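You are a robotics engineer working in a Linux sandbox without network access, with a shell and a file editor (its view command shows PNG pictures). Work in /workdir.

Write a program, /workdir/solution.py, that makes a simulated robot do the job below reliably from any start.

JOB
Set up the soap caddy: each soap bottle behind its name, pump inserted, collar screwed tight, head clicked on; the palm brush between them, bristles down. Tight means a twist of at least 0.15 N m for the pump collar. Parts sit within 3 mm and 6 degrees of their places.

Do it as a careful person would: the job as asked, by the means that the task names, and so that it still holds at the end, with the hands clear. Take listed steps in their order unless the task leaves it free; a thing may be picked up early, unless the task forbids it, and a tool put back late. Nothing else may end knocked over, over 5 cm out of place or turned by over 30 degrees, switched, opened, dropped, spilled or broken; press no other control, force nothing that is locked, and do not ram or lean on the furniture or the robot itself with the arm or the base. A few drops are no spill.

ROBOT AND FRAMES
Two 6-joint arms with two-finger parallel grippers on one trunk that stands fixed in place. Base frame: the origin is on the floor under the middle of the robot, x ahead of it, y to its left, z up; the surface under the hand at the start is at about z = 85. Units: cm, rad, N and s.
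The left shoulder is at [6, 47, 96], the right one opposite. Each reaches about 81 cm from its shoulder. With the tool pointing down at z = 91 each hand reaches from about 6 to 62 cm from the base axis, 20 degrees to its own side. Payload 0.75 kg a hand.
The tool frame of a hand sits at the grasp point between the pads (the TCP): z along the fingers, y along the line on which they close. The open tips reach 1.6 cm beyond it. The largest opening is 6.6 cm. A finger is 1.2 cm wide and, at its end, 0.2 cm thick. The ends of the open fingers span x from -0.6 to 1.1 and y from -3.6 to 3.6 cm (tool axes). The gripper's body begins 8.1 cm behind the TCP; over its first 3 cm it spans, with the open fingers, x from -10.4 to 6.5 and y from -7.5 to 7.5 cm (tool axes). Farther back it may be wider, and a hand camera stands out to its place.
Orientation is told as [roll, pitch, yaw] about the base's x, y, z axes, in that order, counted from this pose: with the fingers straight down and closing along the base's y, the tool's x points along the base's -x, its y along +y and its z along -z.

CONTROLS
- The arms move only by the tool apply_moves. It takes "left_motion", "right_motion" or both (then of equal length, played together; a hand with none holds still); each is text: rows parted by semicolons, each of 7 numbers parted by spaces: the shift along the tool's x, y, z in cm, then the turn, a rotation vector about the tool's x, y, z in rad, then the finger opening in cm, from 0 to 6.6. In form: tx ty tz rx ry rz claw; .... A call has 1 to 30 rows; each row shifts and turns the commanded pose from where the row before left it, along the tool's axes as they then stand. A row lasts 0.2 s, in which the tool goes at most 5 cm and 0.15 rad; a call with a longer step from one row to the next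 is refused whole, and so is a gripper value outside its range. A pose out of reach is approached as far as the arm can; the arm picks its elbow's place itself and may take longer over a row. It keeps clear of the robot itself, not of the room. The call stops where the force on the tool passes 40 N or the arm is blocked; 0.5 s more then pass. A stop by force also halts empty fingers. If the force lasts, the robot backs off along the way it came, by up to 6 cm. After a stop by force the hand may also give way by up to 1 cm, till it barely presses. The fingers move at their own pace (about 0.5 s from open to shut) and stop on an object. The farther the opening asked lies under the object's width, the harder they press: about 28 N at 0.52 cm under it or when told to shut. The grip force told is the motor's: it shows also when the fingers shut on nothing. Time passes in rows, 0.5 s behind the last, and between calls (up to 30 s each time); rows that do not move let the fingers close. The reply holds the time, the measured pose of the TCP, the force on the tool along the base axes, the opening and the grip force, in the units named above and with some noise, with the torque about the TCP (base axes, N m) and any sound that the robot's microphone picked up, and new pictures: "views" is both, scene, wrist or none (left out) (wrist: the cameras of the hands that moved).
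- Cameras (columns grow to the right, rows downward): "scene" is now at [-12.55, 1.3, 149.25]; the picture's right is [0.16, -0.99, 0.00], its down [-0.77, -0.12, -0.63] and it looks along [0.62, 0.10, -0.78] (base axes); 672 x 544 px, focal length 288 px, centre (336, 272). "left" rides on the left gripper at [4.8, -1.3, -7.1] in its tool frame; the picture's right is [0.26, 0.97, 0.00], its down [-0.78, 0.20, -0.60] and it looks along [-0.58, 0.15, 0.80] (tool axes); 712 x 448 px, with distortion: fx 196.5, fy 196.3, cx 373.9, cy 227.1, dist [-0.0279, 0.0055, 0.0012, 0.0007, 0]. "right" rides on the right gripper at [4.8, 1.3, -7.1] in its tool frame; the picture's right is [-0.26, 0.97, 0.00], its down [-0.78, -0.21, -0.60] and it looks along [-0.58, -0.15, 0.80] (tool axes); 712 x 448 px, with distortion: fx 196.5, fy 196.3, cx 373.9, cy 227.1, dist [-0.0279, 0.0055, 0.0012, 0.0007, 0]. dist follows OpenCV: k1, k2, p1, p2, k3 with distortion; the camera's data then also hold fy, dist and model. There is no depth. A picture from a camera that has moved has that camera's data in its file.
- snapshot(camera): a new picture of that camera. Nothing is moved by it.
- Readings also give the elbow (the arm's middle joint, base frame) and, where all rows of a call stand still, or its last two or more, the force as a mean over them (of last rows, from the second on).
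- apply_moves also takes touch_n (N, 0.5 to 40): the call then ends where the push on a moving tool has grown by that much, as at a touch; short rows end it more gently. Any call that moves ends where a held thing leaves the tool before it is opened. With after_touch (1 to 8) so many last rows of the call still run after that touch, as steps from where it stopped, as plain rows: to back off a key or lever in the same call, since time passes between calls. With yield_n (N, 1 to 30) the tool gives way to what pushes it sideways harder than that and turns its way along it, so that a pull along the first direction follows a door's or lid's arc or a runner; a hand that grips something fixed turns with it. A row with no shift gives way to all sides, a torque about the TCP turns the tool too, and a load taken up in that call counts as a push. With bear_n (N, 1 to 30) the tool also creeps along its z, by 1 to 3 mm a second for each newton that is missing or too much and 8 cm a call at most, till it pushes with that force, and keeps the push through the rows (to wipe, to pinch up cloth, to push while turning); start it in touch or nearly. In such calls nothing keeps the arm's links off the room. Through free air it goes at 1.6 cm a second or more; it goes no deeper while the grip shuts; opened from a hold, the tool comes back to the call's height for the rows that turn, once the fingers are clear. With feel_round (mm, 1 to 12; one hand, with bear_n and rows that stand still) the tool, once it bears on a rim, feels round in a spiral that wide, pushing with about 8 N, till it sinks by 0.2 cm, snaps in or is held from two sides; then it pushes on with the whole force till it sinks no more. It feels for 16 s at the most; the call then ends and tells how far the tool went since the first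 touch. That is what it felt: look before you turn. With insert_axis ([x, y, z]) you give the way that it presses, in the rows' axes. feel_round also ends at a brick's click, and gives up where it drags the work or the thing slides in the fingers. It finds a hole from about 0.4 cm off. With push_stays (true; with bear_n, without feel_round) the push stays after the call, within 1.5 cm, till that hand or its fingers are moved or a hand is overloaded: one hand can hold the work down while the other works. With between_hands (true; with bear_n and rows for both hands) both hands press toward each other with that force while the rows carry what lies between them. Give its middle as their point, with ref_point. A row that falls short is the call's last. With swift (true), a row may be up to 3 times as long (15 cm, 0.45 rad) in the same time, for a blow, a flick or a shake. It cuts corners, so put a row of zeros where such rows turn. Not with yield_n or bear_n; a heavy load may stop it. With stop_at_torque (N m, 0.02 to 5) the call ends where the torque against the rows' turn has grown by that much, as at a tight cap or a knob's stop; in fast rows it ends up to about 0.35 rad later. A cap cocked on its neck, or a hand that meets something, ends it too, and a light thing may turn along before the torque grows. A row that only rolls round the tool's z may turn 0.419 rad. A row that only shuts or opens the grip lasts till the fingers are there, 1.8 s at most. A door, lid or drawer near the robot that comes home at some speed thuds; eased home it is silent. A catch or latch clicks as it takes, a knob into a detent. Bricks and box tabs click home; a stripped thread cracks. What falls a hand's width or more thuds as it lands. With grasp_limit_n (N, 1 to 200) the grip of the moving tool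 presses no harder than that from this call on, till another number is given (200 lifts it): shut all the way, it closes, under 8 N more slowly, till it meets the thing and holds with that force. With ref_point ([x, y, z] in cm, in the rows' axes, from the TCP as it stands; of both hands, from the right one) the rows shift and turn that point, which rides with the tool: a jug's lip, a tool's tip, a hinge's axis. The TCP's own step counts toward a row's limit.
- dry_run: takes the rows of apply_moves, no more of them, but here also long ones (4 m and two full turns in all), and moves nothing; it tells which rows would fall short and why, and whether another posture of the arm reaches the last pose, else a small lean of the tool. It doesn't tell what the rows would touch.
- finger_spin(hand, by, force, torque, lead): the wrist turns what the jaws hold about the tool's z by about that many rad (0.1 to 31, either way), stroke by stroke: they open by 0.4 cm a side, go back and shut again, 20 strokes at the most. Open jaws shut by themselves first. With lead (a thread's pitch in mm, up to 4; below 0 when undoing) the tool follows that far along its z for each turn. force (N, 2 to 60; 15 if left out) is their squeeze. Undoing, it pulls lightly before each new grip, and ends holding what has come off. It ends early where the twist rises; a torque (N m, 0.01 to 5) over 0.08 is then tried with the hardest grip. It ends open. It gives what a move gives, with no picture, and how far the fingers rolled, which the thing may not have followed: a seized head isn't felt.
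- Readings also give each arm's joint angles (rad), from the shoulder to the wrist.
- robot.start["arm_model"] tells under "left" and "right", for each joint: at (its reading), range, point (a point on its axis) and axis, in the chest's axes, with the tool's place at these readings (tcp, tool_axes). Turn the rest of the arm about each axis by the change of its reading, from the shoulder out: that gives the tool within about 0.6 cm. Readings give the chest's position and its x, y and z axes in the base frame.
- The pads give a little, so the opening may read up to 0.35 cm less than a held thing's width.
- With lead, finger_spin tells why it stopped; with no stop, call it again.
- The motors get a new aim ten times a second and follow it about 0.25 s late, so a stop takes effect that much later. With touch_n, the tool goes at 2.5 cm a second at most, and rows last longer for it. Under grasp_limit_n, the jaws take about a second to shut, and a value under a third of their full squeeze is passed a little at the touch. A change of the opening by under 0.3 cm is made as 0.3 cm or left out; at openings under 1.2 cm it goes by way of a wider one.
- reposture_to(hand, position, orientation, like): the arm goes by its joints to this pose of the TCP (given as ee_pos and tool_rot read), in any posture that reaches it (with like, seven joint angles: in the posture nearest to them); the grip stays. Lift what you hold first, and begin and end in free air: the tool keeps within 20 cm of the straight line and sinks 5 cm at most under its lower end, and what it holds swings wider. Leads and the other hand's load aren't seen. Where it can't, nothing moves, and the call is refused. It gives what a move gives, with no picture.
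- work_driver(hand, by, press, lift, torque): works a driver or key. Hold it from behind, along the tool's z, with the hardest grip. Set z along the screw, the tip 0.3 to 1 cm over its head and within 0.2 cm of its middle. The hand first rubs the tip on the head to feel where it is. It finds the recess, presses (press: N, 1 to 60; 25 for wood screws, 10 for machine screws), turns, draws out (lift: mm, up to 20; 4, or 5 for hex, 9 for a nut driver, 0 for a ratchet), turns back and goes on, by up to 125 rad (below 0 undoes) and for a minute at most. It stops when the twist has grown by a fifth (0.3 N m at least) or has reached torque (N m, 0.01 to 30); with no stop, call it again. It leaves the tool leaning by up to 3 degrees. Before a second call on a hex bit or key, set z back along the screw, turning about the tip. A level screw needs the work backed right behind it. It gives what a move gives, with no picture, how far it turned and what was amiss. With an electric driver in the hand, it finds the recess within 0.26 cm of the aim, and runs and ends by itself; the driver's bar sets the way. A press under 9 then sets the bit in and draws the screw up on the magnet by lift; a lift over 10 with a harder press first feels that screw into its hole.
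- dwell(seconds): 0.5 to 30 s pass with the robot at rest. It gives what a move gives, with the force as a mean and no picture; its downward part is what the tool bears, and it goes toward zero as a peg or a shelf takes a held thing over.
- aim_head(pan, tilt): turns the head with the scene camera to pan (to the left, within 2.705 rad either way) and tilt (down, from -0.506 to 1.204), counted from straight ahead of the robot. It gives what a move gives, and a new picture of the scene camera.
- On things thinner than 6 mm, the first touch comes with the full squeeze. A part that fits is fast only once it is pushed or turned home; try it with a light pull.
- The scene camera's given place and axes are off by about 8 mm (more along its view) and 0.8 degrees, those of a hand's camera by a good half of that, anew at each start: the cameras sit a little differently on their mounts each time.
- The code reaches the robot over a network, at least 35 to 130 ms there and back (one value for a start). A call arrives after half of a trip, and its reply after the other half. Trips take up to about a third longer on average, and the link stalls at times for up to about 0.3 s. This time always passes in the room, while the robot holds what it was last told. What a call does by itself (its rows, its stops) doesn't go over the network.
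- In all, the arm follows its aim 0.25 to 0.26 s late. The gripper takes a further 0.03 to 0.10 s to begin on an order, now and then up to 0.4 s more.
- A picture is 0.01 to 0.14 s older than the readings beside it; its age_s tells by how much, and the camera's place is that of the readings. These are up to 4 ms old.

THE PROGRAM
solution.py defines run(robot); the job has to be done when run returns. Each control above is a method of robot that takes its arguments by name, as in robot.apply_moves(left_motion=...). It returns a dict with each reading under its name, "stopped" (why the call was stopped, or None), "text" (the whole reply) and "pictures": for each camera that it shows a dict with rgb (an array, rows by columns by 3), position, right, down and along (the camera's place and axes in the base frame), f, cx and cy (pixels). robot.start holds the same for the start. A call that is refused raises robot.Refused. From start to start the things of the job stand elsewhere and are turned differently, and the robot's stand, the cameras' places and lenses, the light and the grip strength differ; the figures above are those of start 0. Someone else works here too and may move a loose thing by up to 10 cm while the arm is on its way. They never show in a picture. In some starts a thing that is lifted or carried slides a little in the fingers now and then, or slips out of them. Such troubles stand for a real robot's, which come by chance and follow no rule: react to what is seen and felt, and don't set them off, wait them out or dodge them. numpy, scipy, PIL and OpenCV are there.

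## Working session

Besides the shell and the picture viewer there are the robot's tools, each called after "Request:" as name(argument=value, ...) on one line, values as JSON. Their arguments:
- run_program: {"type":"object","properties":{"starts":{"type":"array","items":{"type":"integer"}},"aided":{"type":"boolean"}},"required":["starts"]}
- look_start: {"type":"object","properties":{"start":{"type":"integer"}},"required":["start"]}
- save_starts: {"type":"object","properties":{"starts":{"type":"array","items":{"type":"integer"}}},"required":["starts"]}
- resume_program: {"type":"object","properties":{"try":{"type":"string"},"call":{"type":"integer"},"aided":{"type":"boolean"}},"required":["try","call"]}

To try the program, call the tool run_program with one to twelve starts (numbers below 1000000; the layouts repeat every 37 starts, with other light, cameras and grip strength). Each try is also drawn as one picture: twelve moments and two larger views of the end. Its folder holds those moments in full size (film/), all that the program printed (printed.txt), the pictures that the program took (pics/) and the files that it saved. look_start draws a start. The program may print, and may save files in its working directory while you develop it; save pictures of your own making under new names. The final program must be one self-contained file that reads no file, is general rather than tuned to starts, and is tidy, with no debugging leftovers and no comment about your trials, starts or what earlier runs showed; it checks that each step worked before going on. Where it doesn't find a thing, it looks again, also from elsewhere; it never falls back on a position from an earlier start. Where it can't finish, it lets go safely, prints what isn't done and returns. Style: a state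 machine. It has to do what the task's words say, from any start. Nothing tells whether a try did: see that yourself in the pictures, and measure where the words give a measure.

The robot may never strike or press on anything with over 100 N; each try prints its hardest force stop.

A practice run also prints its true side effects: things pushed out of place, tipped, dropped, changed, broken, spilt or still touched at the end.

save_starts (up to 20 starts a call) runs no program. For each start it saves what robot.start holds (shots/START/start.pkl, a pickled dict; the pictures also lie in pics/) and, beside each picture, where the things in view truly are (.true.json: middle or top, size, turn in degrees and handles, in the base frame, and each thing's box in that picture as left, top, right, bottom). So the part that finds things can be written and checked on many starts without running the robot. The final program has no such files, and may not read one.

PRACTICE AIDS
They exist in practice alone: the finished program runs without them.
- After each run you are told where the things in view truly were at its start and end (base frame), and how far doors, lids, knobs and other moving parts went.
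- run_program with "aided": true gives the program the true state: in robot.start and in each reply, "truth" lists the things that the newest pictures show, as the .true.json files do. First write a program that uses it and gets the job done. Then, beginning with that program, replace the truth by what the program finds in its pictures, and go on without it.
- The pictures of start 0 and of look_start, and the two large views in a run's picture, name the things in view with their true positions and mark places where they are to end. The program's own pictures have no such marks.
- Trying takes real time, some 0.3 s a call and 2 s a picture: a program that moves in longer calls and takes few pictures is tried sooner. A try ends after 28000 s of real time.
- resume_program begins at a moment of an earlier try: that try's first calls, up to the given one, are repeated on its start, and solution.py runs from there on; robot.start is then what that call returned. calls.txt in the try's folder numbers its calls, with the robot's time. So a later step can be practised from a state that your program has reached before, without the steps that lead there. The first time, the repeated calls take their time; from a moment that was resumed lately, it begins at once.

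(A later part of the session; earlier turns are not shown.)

```bash
cd /workdir && sed -n 830,1230p solution.py
```

```text
            matches, count = match_edges(view, thing, others, reach)
            points, (misfit, gradient) = matches[0], misfit_of(view, *matches)
            misfit = misfit + change[6]
            jacobian = np.c_[gradient @ frame, cross(points - centre, gradient) @ frame, np.ones(len(points))]
            weighted = jacobian.T * robust_weights(misfit, reach / 3) * 0.5
            normal, pull = normal + weighted @ jacobian, pull + weighted @ misfit
            seen, met = seen + count, met + (np.abs(misfit) < 1.3).sum()
        step = -np.linalg.solve(normal, pull)
        thing = thing.moved(frame @ step[:3], turn(frame @ step[3:6]), pivot)
        latest = (np.abs(misfit) < 1.3).sum() / count if count > 25 else 1.0
        change, share = change + step, min(met / max(seen, 25), latest + 0.2)
    return share, thing


# ---------------------------------------------------------------- calibration

ERROR_SPREAD = np.r_[[0.02, 0.015, 0.015, 0.04, 0.04, 0.04], [1.0] * 3, [0.4, 0.4, 0.7], [0.008] * 3]
# The corners of a fingertip as the hand's camera sees it: x, y beyond half the opening, and z.
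FINGERTIP = np.array([[1.1, 1.28, -0.3], [0.77, 0.09, 1.76], [-0.2, 0.06, 1.67], [-0.95, 0.27, -0.3]])


def rough_match(view, caddy, spread):
    """Match the caddy's outline to edges by one turn of the camera. Returns points, edge pixels and normals."""
    slope = slope_of(view.tint(WHITE), 2.0) * view.free[..., None]
    outline = caddy.outline(view, step=0.6)
    normals, local = view.outline(*outline)[1], view.local(outline[0])
    angles, sight = np.arange(-spread, spread + 1e-6, 0.012), unit(view.local(caddy.middle()))
    swings = Rotation.from_rotvec([(a, b, 0) for a, b in product(angles, angles)]).as_matrix()

    def best_match(rotations):
        pixels = view.pixels(local @ rotations)
        falls = np.clip(-(sample(slope, pixels) * normals).sum(-1), -10, 60)
        best = np.argmax(falls.sum(1))
        return falls[best].sum(), falls[best] > 15, pixels[best]

    batches = (turn(roll * spread * sight) @ batch for roll in np.linspace(-0.6, 0.6, 9)
               for batch in np.array_split(swings, 4))
    _, good, edges = max(map(best_match, batches), key=first_item)
    return outline[0][good], edges[good], normals[good]


def lock_on_caddy(view, caddy):
    """Turn and shift a view's camera till the caddy's outline lies on its edges. Returns the share that fits."""
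    origin, prior, matches, share = view.position, np.diag([2.0] * 3 + [100.0] * 3), rough_match(view, caddy, 0.04), 0.0
    for reach in (20, 5, 4, 3, 2, 2):
        misfit, gradient = misfit_of(view, *matches)
        jacobian = -np.c_[gradient, cross(matches[0] - view.position, gradient)]
        weighted = jacobian.T * robust_weights(misfit, reach / 3)
        pull = weighted @ misfit + prior @ np.r_[view.position - origin, 0, 0, 0]
        step = -np.linalg.solve(weighted @ jacobian + prior, pull)
        view.position, view.axes = view.position + step[:3], turn(step[3:]) @ view.axes
        matches, seen = match_edges(view, caddy, (), min(reach, 4), 18)
        share = (np.abs(misfit_of(view, *matches)[0]) < 1).sum() / max(seen, 70)
    return share


def lock_on_fingers(arm, views):
    """Mend the place of a hand's camera by the open fingertips, which are dark in all views. Returns if they fit."""
    corners, outward = FINGERTIP + [0, OPEN / 2, 0], unit(np.array([[1, 1, 0], [0, -0.5, 1], [-1, -1, 0]]))
    finger = join(np.broadcast_arrays(np.linspace(a, b, 12)[2:-2], unit(b - a), way)
                  for a, b, way in zip(corners, corners[1:], outward))
    outline = join([finger, [part * [1, -1, 1] for part in finger]])
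    brightest = np.max([view.rgb.max(-1) for view in views], 0)
    shade, camera = -cv2.GaussianBlur(np.float32(np.minimum(brightest, 150)), (0, 0), 0.7), copy(views[0])
    camera.position, camera.axes = arm.given_mount
    change, prior = np.zeros(7), np.r_[ERROR_SPREAD[9:], 0.5] ** -2.0
    for reach in (24, *narrowing(18)):
        pixels, normals = camera.outline(*outline)
        edges, strength = find_edges(shade, pixels, normals, reach, False)
        misfit, gradient = misfit_of(camera, outline[0], edges, normals)
        misfit = np.where(strength > 15, misfit + change[6], 1000.0)
        jacobian = np.c_[-gradient, -cross(outline[0] - camera.position, gradient), np.ones(len(misfit))]
        weighted = jacobian.T * robust_weights(misfit, reach / 3)
        step = -np.linalg.solve(weighted @ jacobian + np.diag(prior), weighted @ misfit + prior * change)
        camera.position, camera.axes, change = camera.position + step[:3], turn(step[3:6]) @ camera.axes, change + step
    fits = (np.abs(misfit) < 1.5).mean() > 0.8
    if fits:
        arm.given_mount = camera.position, camera.axes
    return fits


def error_jacobian(arm, joints, points, gradient):
    """How the misfit of points that stand in the room changes with the arm's errors."""
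    point, axes, pivots, hinges = arm.true_chain(joints)
    by_joints = np.stack([(cross(hinge, points - pivot) * gradient).sum(1) for pivot, hinge in zip(pivots, hinges)], 1)
    return -np.c_[by_joints, gradient, gradient @ axes, cross(points - point, gradient) @ axes]


def telling_postures(arm, postures, marks, count):
    """The postures whose views of the marks tell most about the arm's errors, in an order that keeps the ways short."""
    lessons = []
    for joints in postures:
        points = marks[in_view(arm, joints, marks)]
        sights = points - arm.camera_pose(joints)[0]
        gradient = across(sights) / np.linalg.norm(sights, axis=1)[:, None, None]
        jacobian = 100 * error_jacobian(arm, joints, np.repeat(points, 3, 0), gradient.reshape(-1, 3))
        lessons.append(jacobian.T @ jacobian / len(marks))
    lessons, known, chosen = np.array(lessons), np.diag(ERROR_SPREAD ** -2.0), []
    for _ in range(min(count, len(postures))):
        gains = np.linalg.slogdet(known + lessons)[1]
        gains[chosen] = -np.inf
        chosen.append(int(np.argmax(gains)))
        known = known + lessons[chosen[-1]]
    ordered = [max(chosen, key=lambda k: in_view(arm, postures[k], marks).sum())]
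    while len(ordered) < len(chosen):
        ordered.append(min(set(chosen) - set(ordered), key=lambda k: np.abs(postures[k] - postures[ordered[-1]]).max()))
    return postures[ordered]


class Calibration:
    """Finds both arms' errors and the caddy's place from hand-camera views of the caddy and the fingertips."""

    def __init__(self, arms, caddy, views):
        self.arms, self.caddy, self.first_caddy, self.views = arms, caddy, caddy.moved(), views
        # For each arm its errors and the bias of its camera's edges; then the caddy's shift and turn.
        self.state, self.spread = np.zeros(35), np.r_[ERROR_SPREAD, 0.3, ERROR_SPREAD, 0.3, 1.5, 1.5, 0.03]
        for first, arm in zip((0, 16), arms):
            if lock_on_fingers(arm, [view for view in views if view.arm is arm]):
                self.spread[first + 9:first + 12] = 0.01
        self.apply()

    def apply(self):
        self.arms[0].errors, self.arms[1].errors = self.state[:15], self.state[16:31]
        shift, rotation = np.r_[self.state[32:34], 0], about_z(self.state[34])
        self.caddy.place(self.first_caddy.foot + shift, rotation @ self.first_caddy.axes)
        for view in self.views:
            view.position, view.axes = view.arm.camera_pose(view.joints)

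    def solve(self):
        """Match roughly, then ever more closely. Returns the views that agree in the end."""
        for spread in (0.26, 0.2, 0.1, 0.06):
            self.adjust([rough_match(view, self.caddy, spread) for view in self.views], (40, 20, 10, 5, 3))
        for reach in (8, 6, 4, 3, 2, 2, 2):
            matches = [match_edges(view, self.caddy, (), reach, 18)[0] for view in self.views]
            shares = self.adjust(matches, (reach / 3,) * 2)
        return [view for view, share in zip(self.views, shares) if share > 0.75]

    def adjust(self, matches, scales):
        """Gauss-Newton steps over all views. Returns for each view the share of its edges that fit."""
        matches = [(self.caddy.local(points), edges, normals) for points, edges, normals in matches]
        for scale in scales:
            normal, pull, shares = np.diag(self.spread ** -2.0), self.state / self.spread ** 2, []
            for view, (points, edges, normals) in zip(self.views, matches):
                first, points = 16 * self.arms.index(view.arm), self.caddy.at(points)
                misfit, gradient = misfit_of(view, points, edges, normals)
                misfit, jacobian = misfit + self.state[first + 15], np.zeros((len(points), 35))
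                jacobian[:, first:first + 15] = error_jacobian(view.arm, view.joints, points, gradient)
                jacobian[:, first + 15] = 1.0
                jacobian[:, 32:] = np.c_[gradient[:, :2], cross(points - self.caddy.foot, gradient)[:, 2]]
                weighted = jacobian.T * robust_weights(misfit, scale) * 2.0 / max(1.0, scale) ** 2
                normal, pull = normal + weighted @ jacobian, pull + weighted @ misfit
                shares.append((np.abs(misfit) < 1.5).sum() / max(len(misfit), 40))
            self.state = self.state - np.linalg.solve(normal, pull)
            self.apply()
        return shares


# ---------------------------------------------------------------- planning

HAND_BOXES = np.array([[(-0.5, 0, -8.5), (3.5, 7.5, 1.2)], [(4.75, 0, -8.2), (1.75, 2.5, 1.3)],
                       [(-6.7, 0, -11.6), (3.7, 2.2, 1.9)], [(0, 0, -15), (3, 3, 5.3)]])
NEAR_LIMIT, FAR_LIMIT, EDGE_MARGIN = 32.0, 69.0, 9.0
BACK_OFF = 8.0
# How far up, and how far back toward the shoulder, a route may begin or end.
DETOURS = ((5, 0), (10, 0), (6, 7), (16, 0), (13, 10), (22, 14))
SPINS = np.radians(np.arange(-180, 180, 10))
LEANS = (0.0, 0.25, 0.45, 0.65, 0.85, 1.05, 1.25, 1.45, 1.65)
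FALLEN_LEANS = [way * lean for lean in np.arange(0.25, 2.7, 0.2) for way in (1, -1)]


class Grip(NamedTuple):
    """Where and how the fingers take a part."""
    height: float   # of the gripped point on the part's axis
    pad: tuple      # where that point lies in the tool's axes
    width: float    # the opening read while the part is held
    opening: float  # the opening with which the fingers come and go
    lean: float     # the best angle between the tool and the part's axis; None to pinch the part's end faces

    def hold(self, lean):
        axes = leaning(0, lean) if self.lean else about(0, np.sign(lean) * np.pi / 2)
        return Hold(self, self.height * UP - axes @ self.pad, axes)

    def leans(self, fallen):
        """The leans that are worth trying, each with its cost."""
        if not self.lean:
            return [(0.0, 1), (0.0, -1)]
        return [(1.5 * abs(abs(lean) - self.lean), lean) for lean in (FALLEN_LEANS if fallen else LEANS)]


class Hold(NamedTuple):
    """The pose of the TCP, and the direction of the held thing's top, in the axes of that thing or of its spot."""
    grip: Grip
    point: np.ndarray
    axes: np.ndarray
    top: np.ndarray = UP

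    def spun(self, angles):
        return Hold(self.grip, *(about_z(angles) @ part for part in self[1:]))

    def tipped(self, angle):
        """The axes of the held thing when it is tipped about the line on which the fingers close."""
        return turn(-angle * np.sign(self.axes[2, 0]) * self.axes[:, 1])

    def laid(self, axes, shape):
        """The hold as seen from a spot on which the thing rests with these axes."""
        origin = np.r_[axes[:2, 2] * shape.height / 2, (shape.skin @ axes[2]).min()]
        return Hold(self.grip, axes @ self.point - origin, axes @ self.axes, axes[:, 2])

    def tool_on(self, thing):
        return thing.at(self.point), thing.axes @ self.axes

    def thing_at(self, point, axes):
        return point - axes @ self.axes.T @ self.point, axes @ self.axes.T


BOTTLE_GRIP = Grip(7.2, (0.35, 0, 0.2), 5.0, OPEN, 0.55)
COLLAR_GRIP = Grip(1.25, (0.3, 0, 0.8), 3.3, 5.0, 0.35)
FALLEN_BOTTLE_GRIPS = [Grip(height, (0.35, 0, 0.4), 5.0, OPEN, 1.05) for height in (7.0, 4.5, 2.0)] + [
    Grip(10.8, (0.3, 0, 0.6), 2.5, 4.2, 1.05)]
# The first grip of a part is the one with which it can be seated.
GRIPS = {
    "dish bottle": [BOTTLE_GRIP],
    "hand bottle": [BOTTLE_GRIP],
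    "insert": [Grip(10.9, (0.3, 0, 0.7), 0.8, 3.2, 0.5)],
    "collar": [COLLAR_GRIP],
    "head": [Grip(1.4, (0.3, 0, 0.7), 2.3, 4.2, 0.35)],
    "brush": [Grip(6.1, (0.3, 0, 0.5), 3.1, 5.0, 0.8)],
    "fallen dish bottle": FALLEN_BOTTLE_GRIPS,
    "fallen hand bottle": FALLEN_BOTTLE_GRIPS,
    "fallen insert": [Grip(10.6, (0.3, 0, 0.9), 0.9, 2.6, 0.85), Grip(7.0, (0.3, 0, 0.9), 1.3, 2.8, 1.55),
                      Grip(3.5, (0.3, 0, 1.2), 0.6, 2.2, 1.55)],
    "fallen collar": [Grip(0.9, (0.3, 0, 0.9), 3.3, 4.8, 0.85), Grip(0.9, (0.3, 0, 1.2), 1.7, 3.2, None)],
    # A fallen head is turned over between the tip of its spout and its back.
    "fallen head": [Grip(1.55, (0.3, 1.2, 0.9), 4.6, 6.2, 0.85), Grip(1.55, (0.3, -1.2, 0.9), 4.6, 6.2, 0.85),
                    Grip(1.1, (0.3, 0, 0.9), 2.1, 3.6, None)],
    "fallen brush": [Grip(6.1, (0.3, 0, 0.6), 3.1, 4.8, 1.05), Grip(2.8, (0.3, 0, 0.5), 4.3, 6.0, 1.25)],
}
# How far a part sinks once it has begun to enter its seat.
DEPTH = {"dish bottle": 2.2, "hand bottle": 2.2, "insert": 8.5, "collar": 4.2, "head": 1.3, "brush": 2.2}


class Approach(NamedTuple):
    """A way to a thing: the arm, its hold before the spin about the thing's axis, and the way back."""
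    cost: float
    arm: Arm
    hold: Hold
    spin: float
    away: np.ndarray

    def spun_hold(self):
        return self.hold.spun(self.spin)

    def tool_on(self, thing, back=0.0):
        point, axes = self.spun_hold().tool_on(thing)
        return point + back * self.away, axes


def finger_points(opening):
    sections = [section for near, far, count in zip(FINGER, FINGER[1:], (4, 2, 1, 1, 2))
                for section in np.linspace(near, far, count, endpoint=False)]
    corners = np.array([finger_corners(section, opening, side) for section in sections for side in (-1, 1)])
    return np.concatenate([corners, (corners[:, :2] + corners[:, 2:]) / 2], 1).reshape(-1, 3)


def arm_cloud(arm, joints, opening, load=NOTHING):
    """Points on the hand, its load and the forearm, and the room that each of them needs."""
    fingers, body = finger_points(opening), np.vstack([box_points(middle, half, 3.0) for middle, half in HAND_BOXES])
    point, axes, pivots, _ = arm.true_chain(joints)
    hand = point[..., None, :] + np.vstack([fingers, body, load]) @ inverse(axes)
    forearm = np.linspace(pivots[..., 3, :], pivots[..., 2, :], 8, axis=-2)
    needs = np.repeat([0.15, 0.7, 0.3, 4.5], [len(fingers), len(body), len(load), 8])
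    return np.concatenate([hand, forearm], -2), needs


def clearance(arm, joints, opening, obstacles, load=NOTHING, partner=None):
    """Spare room, up to 2 cm, between an arm and the counter, the obstacles and the other arm."""
    cloud, needs = arm_cloud(arm, joints, opening, load)
    distances = np.minimum(cloud[..., 2] - COUNTER + 0.6 * (needs < 0.2), needs + 2)
    for thing in obstacles:
        distances = np.minimum(distances, thing.distance(cloud, needs + 2))
    other, other_needs = partner or arm_cloud(arm.partner, arm.partner.joints, arm.partner.gap)
    near = ((cloud > other.min(0) - 12) & (cloud < other.max(0) + 12)).all(-1)
    gaps, nearest = cKDTree(other).query(cloud[near])
    distances[near] = np.minimum(distances[near], gaps - 1.8 * other_needs[nearest] - 0.2)
    return (distances - needs).min(-1)


def crowding(room):
    return np.where(room > 0, 3 * ramp(room, 1.2, 0) ** 2, np.inf)


def path_strain(arm, paths):
    """The worst strain along each path; infinite where the wrist would have to flip."""
    smooth = (np.abs(np.diff(paths, axis=-2)).max((-1, -2)) < 0.9) & (np.ptp(np.sign(paths[..., 4]), axis=-1) == 0)
    return np.where(smooth, arm.strain(paths).max(-1), np.inf)


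def in_view(arm, joints, points):
    """Which of the points the hand's camera would see past the fingers and their load."""
    position, axes = arm.camera_pose(joints)
    local = (points - position[..., None, :]) @ axes
    return (sample(arm.lens.free, arm.lens.pixels(local)) > 0.99) & (local[..., 2] > 3)


def plan_approach(arm, thing, hold, obstacles, rise, picking):
    """The best way for a hand to come to a thing, or leave it, while the thing can rise straight up."""
    (points, axes), grip = hold.spun(SPINS).tool_on(thing), hold.grip
    best = Approach(np.inf, arm, hold, 0.0, UP)
    for aways in (-axes[..., 2], np.tile(UP, (len(SPINS), 1))):
        shifts = np.stack([back * BACK_OFF * aways + up * rise * UP
                           for back, up in ((1, 0), (0.4, 0), (0, 0), (0, 0.5), (0, 1))], 1)
        paths = arm.solve(points[:, None] + shifts, np.repeat(axes[:, None], 5, 1))
        costs = path_strain(arm, paths) + 0.6 * np.abs(paths[:, 2, 3]) + 0.3 * (paths[:, 2, 5] / np.pi) ** 2
        # What is laid down is easier to take again with its top toward the robot.
        costs += 5 * ramp(hold.spun(SPINS).top[:, 0], 0.0, 0.8)
        if picking:
            position, camera = arm.camera_pose(paths[:, :2])
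            sight = np.einsum("nki,nkij->nkj", thing.on_axis(grip.height) - position, camera)
            costs += 3 * ramp((sight[..., 1] / sight[..., 2]).min(1), -0.7, -1.0)
            shut = finger_points(grip.width + 1.2) @ inverse(axes) + points[:, None]
            costs += 3 * ramp(thing.distance(shut, 1.0).min(1), 0.2, -0.2)
        if picking and thing.kind == "head" and grip.lean:
            spout = axes[..., 1] @ thing.axes[:, 0]
            costs += crowding(30 * (-spout * np.sign(grip.pad[1]) - 0.96) if grip.pad[1] else 2 * (0.7 - np.abs(spout)))
        hopeful = np.flatnonzero(costs < min(best.cost, 50))
        if len(hopeful):
            room = clearance(arm, paths[hopeful], grip.opening, obstacles).min(1)
            if picking:
                room = np.minimum(room, 3 * clearance(arm, paths[hopeful, :3], grip.opening, thing.family()).min(1))
            costs = costs[hopeful] + crowding(room)
            if costs.min() < best.cost:
                k = hopeful[np.argmin(costs)]
                best = Approach(float(costs.min()), arm, hold, SPINS[k], aways[k])
    return best


def plan_picks(arms, part, grips, obstacles, rise):
    """For each hand and hold, the hold's cost and a function that works out the best approach to the part."""
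    holds = [(cost, grip.hold(lean)) for grip in grips for cost, lean in grip.leans(part.fallen)]
    return [(cost, cache(partial(plan_approach, arm, part, hold, obstacles, rise, True)))
            for cost, hold in sorted(holds, key=first_item) for arm in arms]


def plan_transfer(picks, goal, obstacles, rise, lay=lambda hold: hold):
    """The best of the picks that also lets the same hand put the part at the goal, laid there in a given way."""
    best = Approach(np.inf, None, None, 0.0, UP)
    for cost, pick in picks:
        if cost < best.cost:
            cost += pick().cost
        if cost < best.cost:
            cost += plan_approach(pick().arm, goal, lay(pick().spun_hold()), obstacles, rise, False).cost
        if cost < best.cost:
            best = pick()._replace(cost=cost)
    return best


def overhang(arm, points, needed):
    """From 0 to 1: how much nearer to the counter's edge than is safe, or than is needed, points of a way lie."""
    return ramp(points[..., 0] - min(arm.counter_edge + EDGE_MARGIN, needed), -0.5, -7.0)


def plan_route(arm, goal, obstacles, load=NOTHING):
    """A joint path to the goal, by way of raised postures where the straight one is crowded."""
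    def detours(joints):
        point, axes = arm.pose(joints)
        inward = unit((arm.shoulder - point) * [1, 1, 0])
        shifts = np.array([up * UP + back * inward for up, back in DETOURS])
        if len(load):
            shifts[:, 0] = np.maximum(shifts[:, 0], min(0, NEAR_LIMIT - point[0]))
        postures = arm.postures(point + shifts, np.tile(axes, (len(shifts), 1, 1)), joints)
        return [joints] + [posture for posture in postures if np.isfinite(arm.strain(posture))]

    routes = [np.array([arm.joints, *stops, goal]) for stops in product(detours(arm.joints), detours(goal))]
    routes.sort(key=lambda route: np.linalg.norm(np.diff(arm.pose(route)[0], axis=0), axis=1).sum())
    best, best_room = None, -np.inf
    for route in routes:
        path = np.vstack([arm.sweep(a, b) for a, b in zip(route, route[1:]) if np.any(a != b)] or [goal])
        steps = np.vstack([arm.joints, path])
        steps = np.insert(steps, range(1, len(steps)), (steps[1:] + steps[:-1]) / 2, axis=0)
        points, room = arm.pose(steps)[0], clearance(arm, steps, arm.span(), obstacles, load)
        room = np.minimum(room, max(FAR_LIMIT, points[0, 0], points[-1, 0]) + 2 - points[:, 0])
        needed = np.min([room[end] + 0.25 * np.linalg.norm(points - points[end], axis=1) for end in (0, -1)], 0)
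        spare = np.maximum(room - np.minimum(needed, 1.9), 0.5 * room - 1.2).min()
        if len(load):
            # A load is kept over the counter, and low, as far as there is room for that.
            height = ramp(points[:, 2].max() - points[[0, -1], 2].max(), 5.0, 18.0)
            spare = min(spare, -0.7 * overhang(arm, points, points[[0, -1], 0].min()).max(), -0.45 * height)
        if spare > best_room:
            best, best_room = path, spare
        if spare > -0.2:
            break
    if best_room < -1.2 or clearance(arm, goal, arm.span(), obstacles, load) < -0.6:
        arm.mishaps.append(goal)
        raise Setback("there is no clear route")
    return best


def plan_views_near(arm, point, axes, tilts, marks, obstacles, load):
    """Two postures near a pose, tilted by one of the tilts, from which the camera best fixes the place of the marks."""
    ahead = unit(cross(axes[:, 1], UP))
    frame = np.array([ahead, cross(UP, ahead), UP])
```

```bash
cd /workdir && sed -n 1230,1610p solution.py
```

```text
    frame = np.array([ahead, cross(UP, ahead), UP])
    tilts = np.add(tilts, max(0.0, np.arctan2(axes[:, 2] @ ahead, -axes[2, 2]) - 1.2))
    grid = np.array(list(product((3, 0, -4, -8, -13), (-7, -3.5, 0, 3.5, 7), (0, 3, 7, 11), tilts)))
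    tilted = Rotation.from_rotvec(grid[:, 3:] * frame[1]).as_matrix() @ axes
    postures = arm.postures(point + grid[:, :3] @ frame, tilted)
    shares = in_view(arm, postures, marks).mean(-1)
    usable = (arm.strain(postures) < 4) & (shares > 0.3)
    if len(load):
        usable &= arm.pose(postures)[0][:, 0] > min(NEAR_LIMIT, point[0] - 1)
    usable[usable] = clearance(arm, postures[usable], arm.span(), obstacles, load) > 0.8
    if not usable.any():
        raise Setback("the seat cannot be seen from nearby")
    postures, shares, offsets = postures[usable], shares[usable], np.linalg.norm(grid[usable] * [1, 1, 1, 15], axis=1)
    sights = marks.mean(0) - arm.camera_pose(postures)[0]
    knowledge = across(sights) * (shares ** 2 / np.maximum((sights ** 2).sum(1), 100))[:, None, None]
    doubt = np.linalg.inv(knowledge[:, None] + knowledge + np.diag([1e-5, 1e-5, 4e-4]))
    burdens = 0.025 * offsets + 0.06 * arm.strain(postures)
    if len(load):
        burdens += 0.5 * overhang(arm, arm.pose(postures)[0], point[0])
    costs = np.sqrt(doubt[..., 0, 0] + doubt[..., 1, 1]) * (1 + burdens[:, None] + burdens)
    pair = sorted(set(np.unravel_index(np.argmin(costs), costs.shape)), key=lambda k: -offsets[k])
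    return postures[pair]


def lookouts(arm, marks, obstacles, floor, seed=0):
    """Random postures above a floor from which the camera sees most of the marks, and how much of them."""
    random, count = np.random.default_rng(seed), 6000
    points = marks.mean(0) * [1, 1, 0] + random.uniform([-24, -18, floor], [16, 18, floor + 9], (count, 3))
    axes = leaning(arm.heading_to(points) + random.uniform(-0.8, 0.8, count), random.uniform(0, 1.1, count),
                   random.choice([0, 1, 2], count) * random.uniform(-1.6, 1.6, count))
    postures = arm.postures(points, axes)
    postures = postures[(arm.strain(postures) < 1.0) & (points[:, 0] > 20) & (np.abs(postures[:, 3]) < 1.3)]
    shares = in_view(arm, postures, marks).mean(-1)
    ample = np.flatnonzero(shares > 0.8 * shares.max(initial=0))[:400]
    postures, shares = postures[ample], shares[ample]
    cloud, needs = arm_cloud(arm, postures, OPEN)
    safe = (cloud[..., 2] - needs > floor - 3).all(1) & (cloud[..., 0] < FAR_LIMIT + 2).all(1) & (shares > 0)
    safe &= clearance(arm, postures, OPEN, obstacles) > 1.9
    return postures[safe], shares[safe]


def spread_out(arm, postures, spot, count):
    """Of the postures, the one that looks most steeply at a spot, and others that see it from far apart."""
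    sights = unit(arm.camera_pose(postures)[0] - spot)
    chosen = [np.argmax(sights[:, 2])]
    while len(chosen) < count:
        chosen.append(np.argmin((sights @ sights[chosen].T).max(1) + (sights[:, 2] < 0.7)))
    return postures[np.unique(chosen)]


def lookout_behind(arm, marks, outward, obstacles, seed):
    """A posture from which the camera sees marks on a face that is turned away from the robot, or None."""
    random, count = np.random.default_rng(seed), 4000
    sights = np.outer(random.uniform(5, 15, count), outward) + random.uniform([0, -9, 14], [0, 9, 22], (count, 3))
    cameras = marks.mean(0) + sights
    axes = leaning(arm.heading_to(cameras) + random.uniform(-0.7, 0.7, count), random.uniform(0, 1.1, count),
                   random.uniform(-3.0, 3.0, count))
    postures = arm.postures(cameras - axes @ arm.mount()[0], axes)
    merit = in_view(arm, postures, marks).mean(-1) * (unit(sights) @ outward) * (arm.strain(postures) < 2)
    for k in np.argsort(-merit)[:300]:
        cloud, needs = arm_cloud(arm, postures[k], OPEN)
        low, far = (cloud[:, 2] - needs).min() < COUNTER + 11, cloud[:, 0].max() > FAR_LIMIT + 1
        if merit[k] > 0.15 and not low and not far and clearance(arm, postures[k], OPEN, obstacles) > 1.9:
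            return postures[k]
    return None


class Twist(NamedTuple):
    """How one hand holds a bottle while the other turns its collar, from a first spin to a last."""
    cost: float
    brace: Approach
    turner: Approach
    last_spin: float


def plan_strokes(arm, collar, obstacles, partner):
    """The best approach for turning a collar clockwise beside the other hand, and the spin at which a stroke ends."""
    room_at = partial(clearance, arm, opening=COLLAR_GRIP.opening, obstacles=obstacles, partner=partner)
    best = Approach(np.inf, arm, None, 0.0, UP), 0.0
    spins = arm.heading_to(collar.foot) + np.radians(np.arange(100, -101, -5))
    for lean in (0.0, 0.3, 0.55, 0.8, 1.0, 1.2):
        hold = COLLAR_GRIP.hold(lean)
        points, axes = hold.spun(spins).tool_on(collar)
        postures = arm.postures(points, axes)
        costs = arm.strain(postures) + np.where(np.abs(postures[:, 3]) < 1.45, 0, np.inf)
        hopeful = costs < 3.5
        costs[hopeful], costs[~hopeful] = costs[hopeful] + crowding(room_at(postures[hopeful])), np.inf
        jumps = np.abs(np.diff(postures, axis=0)).max(1) > 0.3
        for first in np.flatnonzero(np.isfinite(costs)):
            spans = range(first + 6, min(first + 33, len(spins)))
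            cost, last = min(((costs[first:k + 1].max() + 45 / (k - first) + 0.5 * lean, k)
                              for k in spans if not jumps[first:k].any()), default=(np.inf, 0))
            if cost < best[0].cost:
                away = -axes[first, :, 2]
                stops = points[first] + np.outer([0, 3, 6], away)
                path = arm.solve(stops, np.tile(axes[first], (3, 1, 1)), postures[first])
                if np.isfinite(path_strain(arm, path)) and room_at(path).min() > 0:
                    best = Approach(cost, arm, hold, spins[first], away), spins[last]
    return best


def plan_twist(arms, bottle, collar, obstacles):
    """The best way for one hand to hold a bottle from the side while the other screws its collar on."""
    best, upright = Twist(np.inf, None, None, 0.0), Thing(bottle.kind, bottle.foot)
    bare = [thing for thing in obstacles if thing.kind != "collar" or thing not in bottle.family()]
    for arm, lean in product(arms, (1.1, 1.25, 1.4)):
        hold, options = BOTTLE_GRIP.hold(lean), []
        spins = arm.heading_to(bottle.foot) + np.radians(np.arange(-70, 71, 14))
        for spin, point, axes in zip(spins, *hold.spun(spins).tool_on(upright)):
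            path = arm.solve(point - np.outer([7, 3.5, 0], axes[:, 2]), np.tile(axes, (3, 1, 1)))
            cost = 0.6 * float(path_strain(arm, path))
            if cost < best.cost:
                cost += float(crowding(clearance(arm, path, OPEN, [t for t in obstacles if t is not bottle]).min()))
                options.append((Approach(cost, arm, hold, spin, -axes[:, 2]), path[-1]))
        for brace, posture in sorted(options, key=lambda option: option[0].cost)[:4]:
            if brace.cost + 1.4 < best.cost:
                partner = arm_cloud(arm, posture, BOTTLE_GRIP.width)
                turner, last_spin = plan_strokes(arm.partner, collar, bare, partner)
                if brace.cost + turner.cost < best.cost:
                    best = Twist(brace.cost + turner.cost, brace, turner, last_spin)
    return best


# ---------------------------------------------------------------- what is on the counter

STOCK = {"caddy": 1, "stand": 1, "dish bottle": 1, "hand bottle": 1, "brush": 1, "collar": 2, "head": 2, "insert": 2,
         "scrubber": 1}
WORK_MIDDLE, WORK_EXTENT = np.array([51.5, 8.0, COUNTER]), (24.5, 53.0)
UPRIGHT_YAWS = {"caddy": range(40, 141, 5), "stand": range(0, 180, 10), "head": range(0, 360, 20),
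                "scrubber": range(0, 180, 10)}
LEAST_SCORE = {"caddy": 0.52, "stand": 0.45, "dish bottle": 0.45, "hand bottle": 0.35, "brush": 0.35,
               "collar": 0.6, "head": 0.62, "insert": 0.55, "scrubber": 0.4}
# The ways in which a part comes to rest when it falls: how far it is tipped, and how it is rolled about its axis.
RESTING = {"dish bottle": [(0, 0), (90, 0)], "hand bottle": [(0, 0), (90, 0)], "brush": [(0, 0), (95, 0), (180, 0)],
           "insert": [(84, 0), (105, 0), (66, 0), (180, 0)], "collar": [(0, 0), (90, 0), (180, 0)],
           "head": [(0, 0), (90, 77), (90, -77), (180, 0)]}
STAND_HOLES = [(-2.8, 0, 0.9), (2.8, 0, 0.9)]
HOLE_SPACING = 7.5
# Where an insert may lodge: the holes, the level and the point of its axis that meet there, and how far it is tipped.
LODGING = {"stand": ((-2.8, 2.8), 9.4, 5.7, (0.2, 0.32, 0.44, 0.56, 0.68)),
           "caddy": ((-HOLE_SPACING, 0, HOLE_SPACING), 2.3, 9.7, (1.94, 2.08))}
# How far a thing may shift along, and turn about, three axes when it is fitted to pictures.
ANYHOW = (0.6, 0.6, 0.3, 0.06, 0.06, 0.15)
ON_COUNTER = (0.8, 0.8, 0.08, 0, 0, 0.15)
IN_SEAT = (0.25, 0.25, 0.08, 0.004, 0.004, 0)
JUST_SEATED = (0.15, 0.15, 0.2, 0.02, 0.02, 0.05)
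IN_FINGERS = (0.1, 0.03, 0.25, 0.02, 0.1, 0.04)
SWUNG = (0.25, 0.25, 0.25, 0.05, 0.1, 0.05)
GOOD_SHARE = 0.42
DARK, COUNTER_THICKNESS = 105, 3.0


def upright_poses(kind, spot):
    return [Thing(kind, spot, about_z(np.radians(yaw))) for yaw in UPRIGHT_YAWS.get(kind, [0])]


def resting_poses(kind, spot):
    """For each way of resting, the poses in which a fallen thing may lie over a spot."""
    for tip, roll in np.radians(RESTING[kind]):
        yaws = np.radians(range(0, 360, 12)) if np.sin(tip) > 0.1 or kind == "head" else [0.0]
        poses = [Thing(kind, spot, about_z(yaw) @ about_y(tip) @ about_z(roll), True) for yaw in yaws]
        yield [pose.moved(spot - np.r_[pose.middle()[:2], pose.lowest()]) for pose in poses]


def lodged_poses(ledge):
    """The poses in which an insert may lodge in a free hole: askew in its stand, or top first in the caddy."""
    holes, level, pivot, tips = LODGING[ledge.kind]
    inserts = [Thing("insert", ledge.at([x, 0, level - pivot]), fallen=True) for x in holes
               if all(abs(part.seat[0] - x) > 1.5 for part in ledge.carries)]
    return [insert.moved(rotation=about_z(yaw) @ about_y(tip), pivot=pivot)
            for insert, yaw, tip in product(inserts, np.radians(range(0, 360, 10)), tips)]


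def fit_held(thing, view, axes, pivot):
    """Fit a thing that may have sunk or swung in the fingers. Returns a share that favours rest, and the pose."""
    frame = np.c_[cross(axes[:, 1], UP), axes[:, 1], UP]
    results = [(fit(thing, [view], (), np.zeros(6), reaches=(2,))[0] + 0.18, thing)]
    for sunk, swing in product((0.0, 0.4, 0.9), (0.0, -0.15, 0.15)) if results[0][0] < 1 else ():
        start = thing.moved(-sunk * UP, turn(swing * axes[:, 1]), pivot)
        share, pose = fit(start, [view], (), IN_FINGERS, frame, pivot, narrowing(9))
        results.append((share - 0.6 * angle_between(pose.axes, thing.axes), pose))
    return max(results, key=first_item)


class Place(NamedTuple):
    """Where a part's foot goes: a point of the thing that takes it, or a spot on the counter, with its axes there."""
    base: Thing
    point: np.ndarray
    attitude: np.ndarray = np.eye(3)

    def foot(self):
        return self.base.at(self.point) if self.base else self.point


class Scene:
    """The things that rest on the counter, what they carry, the thing in a hand, and parts that have to be sought."""

    def __init__(self):
        self.loose, self.held, self.missing = [], None, []

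    def things(self, without=None):
        left_out = without.family() if without else []
        return [thing for root in self.loose for thing in root.family() if thing not in left_out]

    def all_of(self, kind):
        roots = self.loose + self.missing + ([self.held] if self.held else [])
        return [thing for root in roots for thing in root.family() if thing.kind == kind]

    def one(self, kind):
        return next(iter(self.all_of(kind)), None)

    def lineage(self, thing):
        """The things that carry a thing, from the counter up, and the thing itself."""
        return [carrier for carrier in self.things() if thing in carrier.family()]

    def remove(self, thing):
        carriers = self.lineage(thing)
        (carriers[-2].carries if len(carriers) > 1 else self.loose).remove(thing)

    def lose(self, part):
        """Note that a part has to be sought, starting from where it was last."""
        if part is self.held:
            self.held = None
        else:
            self.remove(part)
        self.missing.append(part)
        part.set_aside, part.unseen = False, 0

    def regain(self, part, pose, seats):
        """Note where a missing part is. It has fallen unless it stands in one of the seats or on the counter."""
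        part.place(pose.foot, pose.axes)
        self.missing.remove(part)
        for seat in seats:
            if norm(part.foot - seat.foot()) < 1.0 and part.tilt() < 0.2:
                return seat.base.take(part, seat.point)
        part.fallen = bool(part.tilt() > 0.2 or part.foot[2] > COUNTER + 1)
        if not part.fallen:
            part.straighten(part.foot)
        self.loose.append(part)

    def others(self, thing):
        return [other for other in self.things() if other is not thing]

    def match(self, thing, view, radius):
        """Search round a thing's place. Returns the best score, the pose there, and how much of it should show."""
        wide = radius > 5
        free = uncovered(view, self.things(thing) if wide else self.others(thing))
        expected = (sample(free, view.project(thing.outline(view)[0])) > 0.5).mean()
        if thing.kind == "head":
            turns = np.radians(range(-180, 180, 20))
        elif len(thing.shape.boxes) or thing.tilt() > 0.5:
            turns = np.radians(range(-48, 49, 6) if wide else range(-12, 13, 4))
        else:
            turns = [0.0]
        found = search(view, free, [thing.moved(rotation=about_z(angle)) for angle in turns], (radius, radius))
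        return (*(found[0] if found else (0.0, thing)), expected)

    def discover(self, kind, view):
        """Add the unknown things of a kind that stand upright in a view. Inserts come with their stand."""
        missing = STOCK[kind] - len(self.all_of(kind))
        if missing <= 0 or kind == "insert":
            return
        found = search(view, uncovered(view, self.things()), upright_poses(kind, WORK_MIDDLE), WORK_EXTENT)
        found = [thing for score, thing in found if score > LEAST_SCORE[kind] and self.plausible(thing)]
        self.loose += found[:missing]
        if found and kind == "stand":
            for hole in STAND_HOLES[:STOCK["insert"] - len(self.all_of("insert"))]:
                found[0].take(Thing("insert", hole), hole)

    def plausible(self, thing):
        """Whether a pose lies in the work area and cuts into no other thing."""
        within = (np.abs(thing.middle() - WORK_MIDDLE)[:2] < np.add(WORK_EXTENT, 1)).all()
        return within and all(other.distance(thing.surface(), 0.0).min() > -0.9 for other in self.things(thing))

    def take_stock(self, view):
        """Bring the known things up to date from a wide view, and add those that are missing."""
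        for thing in sorted(self.loose, key=lambda thing: list(STOCK).index(thing.kind)):
            score, _, expected = self.match(thing, view, 1.6)
            if not thing.fallen and expected > 0.3 and score < 0.75 * expected * LEAST_SCORE[thing.kind]:
                score, pose, _ = self.match(thing, view, 12.0)
                if score > LEAST_SCORE[thing.kind] * (0.7 if thing.carries else 1.0):
                    thing.place(pose.foot, pose.axes)
                elif expected > 0.8 and not thing.carries and thing.kind != "caddy":
                    self.loose.remove(thing)
        for kind in STOCK:
            self.discover(kind, view)

    def guesses(self, kind, view, spot, extent, ledge=None):
        """Scored poses in which a part may have come to rest round a spot, on the counter or on top of a ledge."""
        free, spot = uncovered(view, self.others(ledge)), np.r_[spot[:2], COUNTER]
        if ledge:
            top = ledge.at(ledge.shape.skin[ledge.shape.skin[:, 2] > ledge.shape.height - 0.1])
            free *= view.cover(np.vstack([top + shift for shift in circle(2.0, 3.0, np.arange(6.0))] + [top]), 2)
            spot[2] = top[0, 2]
        return [found for trials in resting_poses(kind, spot) for found in search(view, free, trials, extent)[:3]]

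    def identify(self, part, views, spot, extent, seats):
        """Of a missing part's poses round a spot or in the seats: how well the best one is borne out, and that pose."""
        twin = deepcopy(part)
        others = self.things() + twin.family()[1:]

        def rating(pose):
            twin.place(pose.foot, pose.axes)
            return support(pose, views, others)

        def settled(pose, spread):
            twin.place(pose.foot, pose.axes)
            return fit(pose, views, others, spread)[1]

        def likeliest(trials, count, spread):
            return [settled(trial, spread) for trial in sorted(trials, key=rating, reverse=True)[:count]]

        ledges = [thing for thing in self.loose if thing.kind in LODGING
                  and norm((thing.foot - spot)[:2]) < thing.shape.radius + extent]
        poses = [pose for view, ledge in product(views, [None] + ledges)
                 for _, pose in self.guesses(part.kind, view, spot, (extent, extent), ledge)]
        lying = likeliest(poses, 12, ANYHOW)
        lying += likeliest([pose.moved(rotation=turn(np.pi * pose.axes[:, 0])) for pose in lying[:4]], 4, ANYHOW)
        lodged = [pose for ledge in ledges if part.kind == "insert" for pose in lodged_poses(ledge)]
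        seated = [pose for seat in seats for pose in upright_poses(part.kind, seat.foot())]
        # The more poses of a sort there are, the likelier it is that one of them fits by chance.
        odds = [(-0.1 * (pose.lowest() > COUNTER + 2), pose) for pose in lying if self.plausible(pose)]
        odds += [(0.0, pose) for pose in likeliest(lodged, 3, ANYHOW)]
        odds += [(0.1, pose) for pose in likeliest(seated, 6, IN_SEAT)]
        return max(((bonus + rating(pose) + 0.03 * pose.axes[:, 2] @ part.axes[:, 2], pose) for bonus, pose in odds),
                   key=first_item, default=(0.0, part))

    def refine(self, thing, view):
        """Mend a thing's place a little by one more close view."""
        share, pose = fit(thing, [view], self.others(thing), (0.08, 0.08, 0.02, 0, 0, 0.002), reaches=(5, 3, 2, 2))
        if share > GOOD_SHARE:
            thing.place(pose.foot, pose.axes)

    def best_fit(self, thing, views, spread):
        """Fit a thing to the edges that lie close to its outline, and to those that lie farther off."""
        fits = [fit(thing, views, self.others(thing), spread, reaches=narrowing(first)) for first in (6, 18)]
        return max(fits, key=first_item)

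    def locate(self, thing, views):
        """Fit a thing, and those that carry it, to close views. Returns whether it is there."""
        root, *carried = self.lineage(thing)
        share, pose = self.best_fit(root, views, ON_COUNTER)
        retries = (2.5, views, 0.7), (2.5, views[-1:], GOOD_SHARE), (12.0, views[-1:], GOOD_SHARE)
        for radius, recent, enough in retries:
            if share < enough:
                score, start, expected = self.match(root, views[-1], radius)
                if score > 0.2 and (expected > 0.3 or root is thing):
                    other_share, other_pose = fit(start, recent, self.things(root), ON_COUNTER, reaches=narrowing(9))
                    if other_share > max(share + 0.08, GOOD_SHARE if radius < 5 else 0.6):
                        share, pose = other_share, other_pose
        for member, inner in zip([root] + carried, carried + [None]):
            if share > GOOD_SHARE * 0.8:
                member.place(pose.foot, pose.axes)
            if inner:
                share, pose = self.best_fit(inner, views, IN_SEAT)
        thing.unseen = 0 if share > GOOD_SHARE * 0.8 else thing.unseen + 1
        return not thing.unseen

    def counter_edge(self, view):
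        """How far ahead the counter begins. Its front is as dark as its top, so that edge is sought at its foot."""
        xs, ys = np.meshgrid(np.arange(20, 42, 0.5), np.arange(-10, 31, 2))
        foot = view.project(np.dstack(np.broadcast_arrays(xs, ys, COUNTER - COUNTER_THICKNESS)))
        beyond = (sample(view.colour, foot).max(-1) > DARK) & (sample(uncovered(view, self.things()), foot) > 0.99)
        return float(np.median((xs * beyond).max(1)))

    def free_spots(self, view, room, near):
        """Spots on the counter with bare room around them: first those that are roomy and near a point, well apart."""
        spots = np.array(list(product(range(33, 56), range(-42, 41), [COUNTER])))
        disc = np.vstack([circle(0, radius, np.linspace(0, 6.2, 20)) for radius in np.linspace(0.8, room, 4)])
        rooms = cKDTree(np.vstack([thing.surface()[:, :2] for thing in self.things()])).query(spots[:, :2])[0]
        rooms = np.minimum(rooms, spots[:, 0] - self.counter_edge(view) + 1.0)
        dark = sample(view.colour, view.project(spots[:, None] + disc)).max((1, 2)) < DARK
        bare = dark & view.sees(spots) & (rooms > room)
        costs, chosen = np.linalg.norm(spots[:, :2] - near, axis=1) - 4 * np.minimum(rooms, 10), []
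        for spot in spots[bare][np.argsort(costs[bare])]:
            if all(norm(spot - other) > 4 for other in chosen):
                chosen.append(spot)
        return chosen


NAMES_READ = 0.12
```

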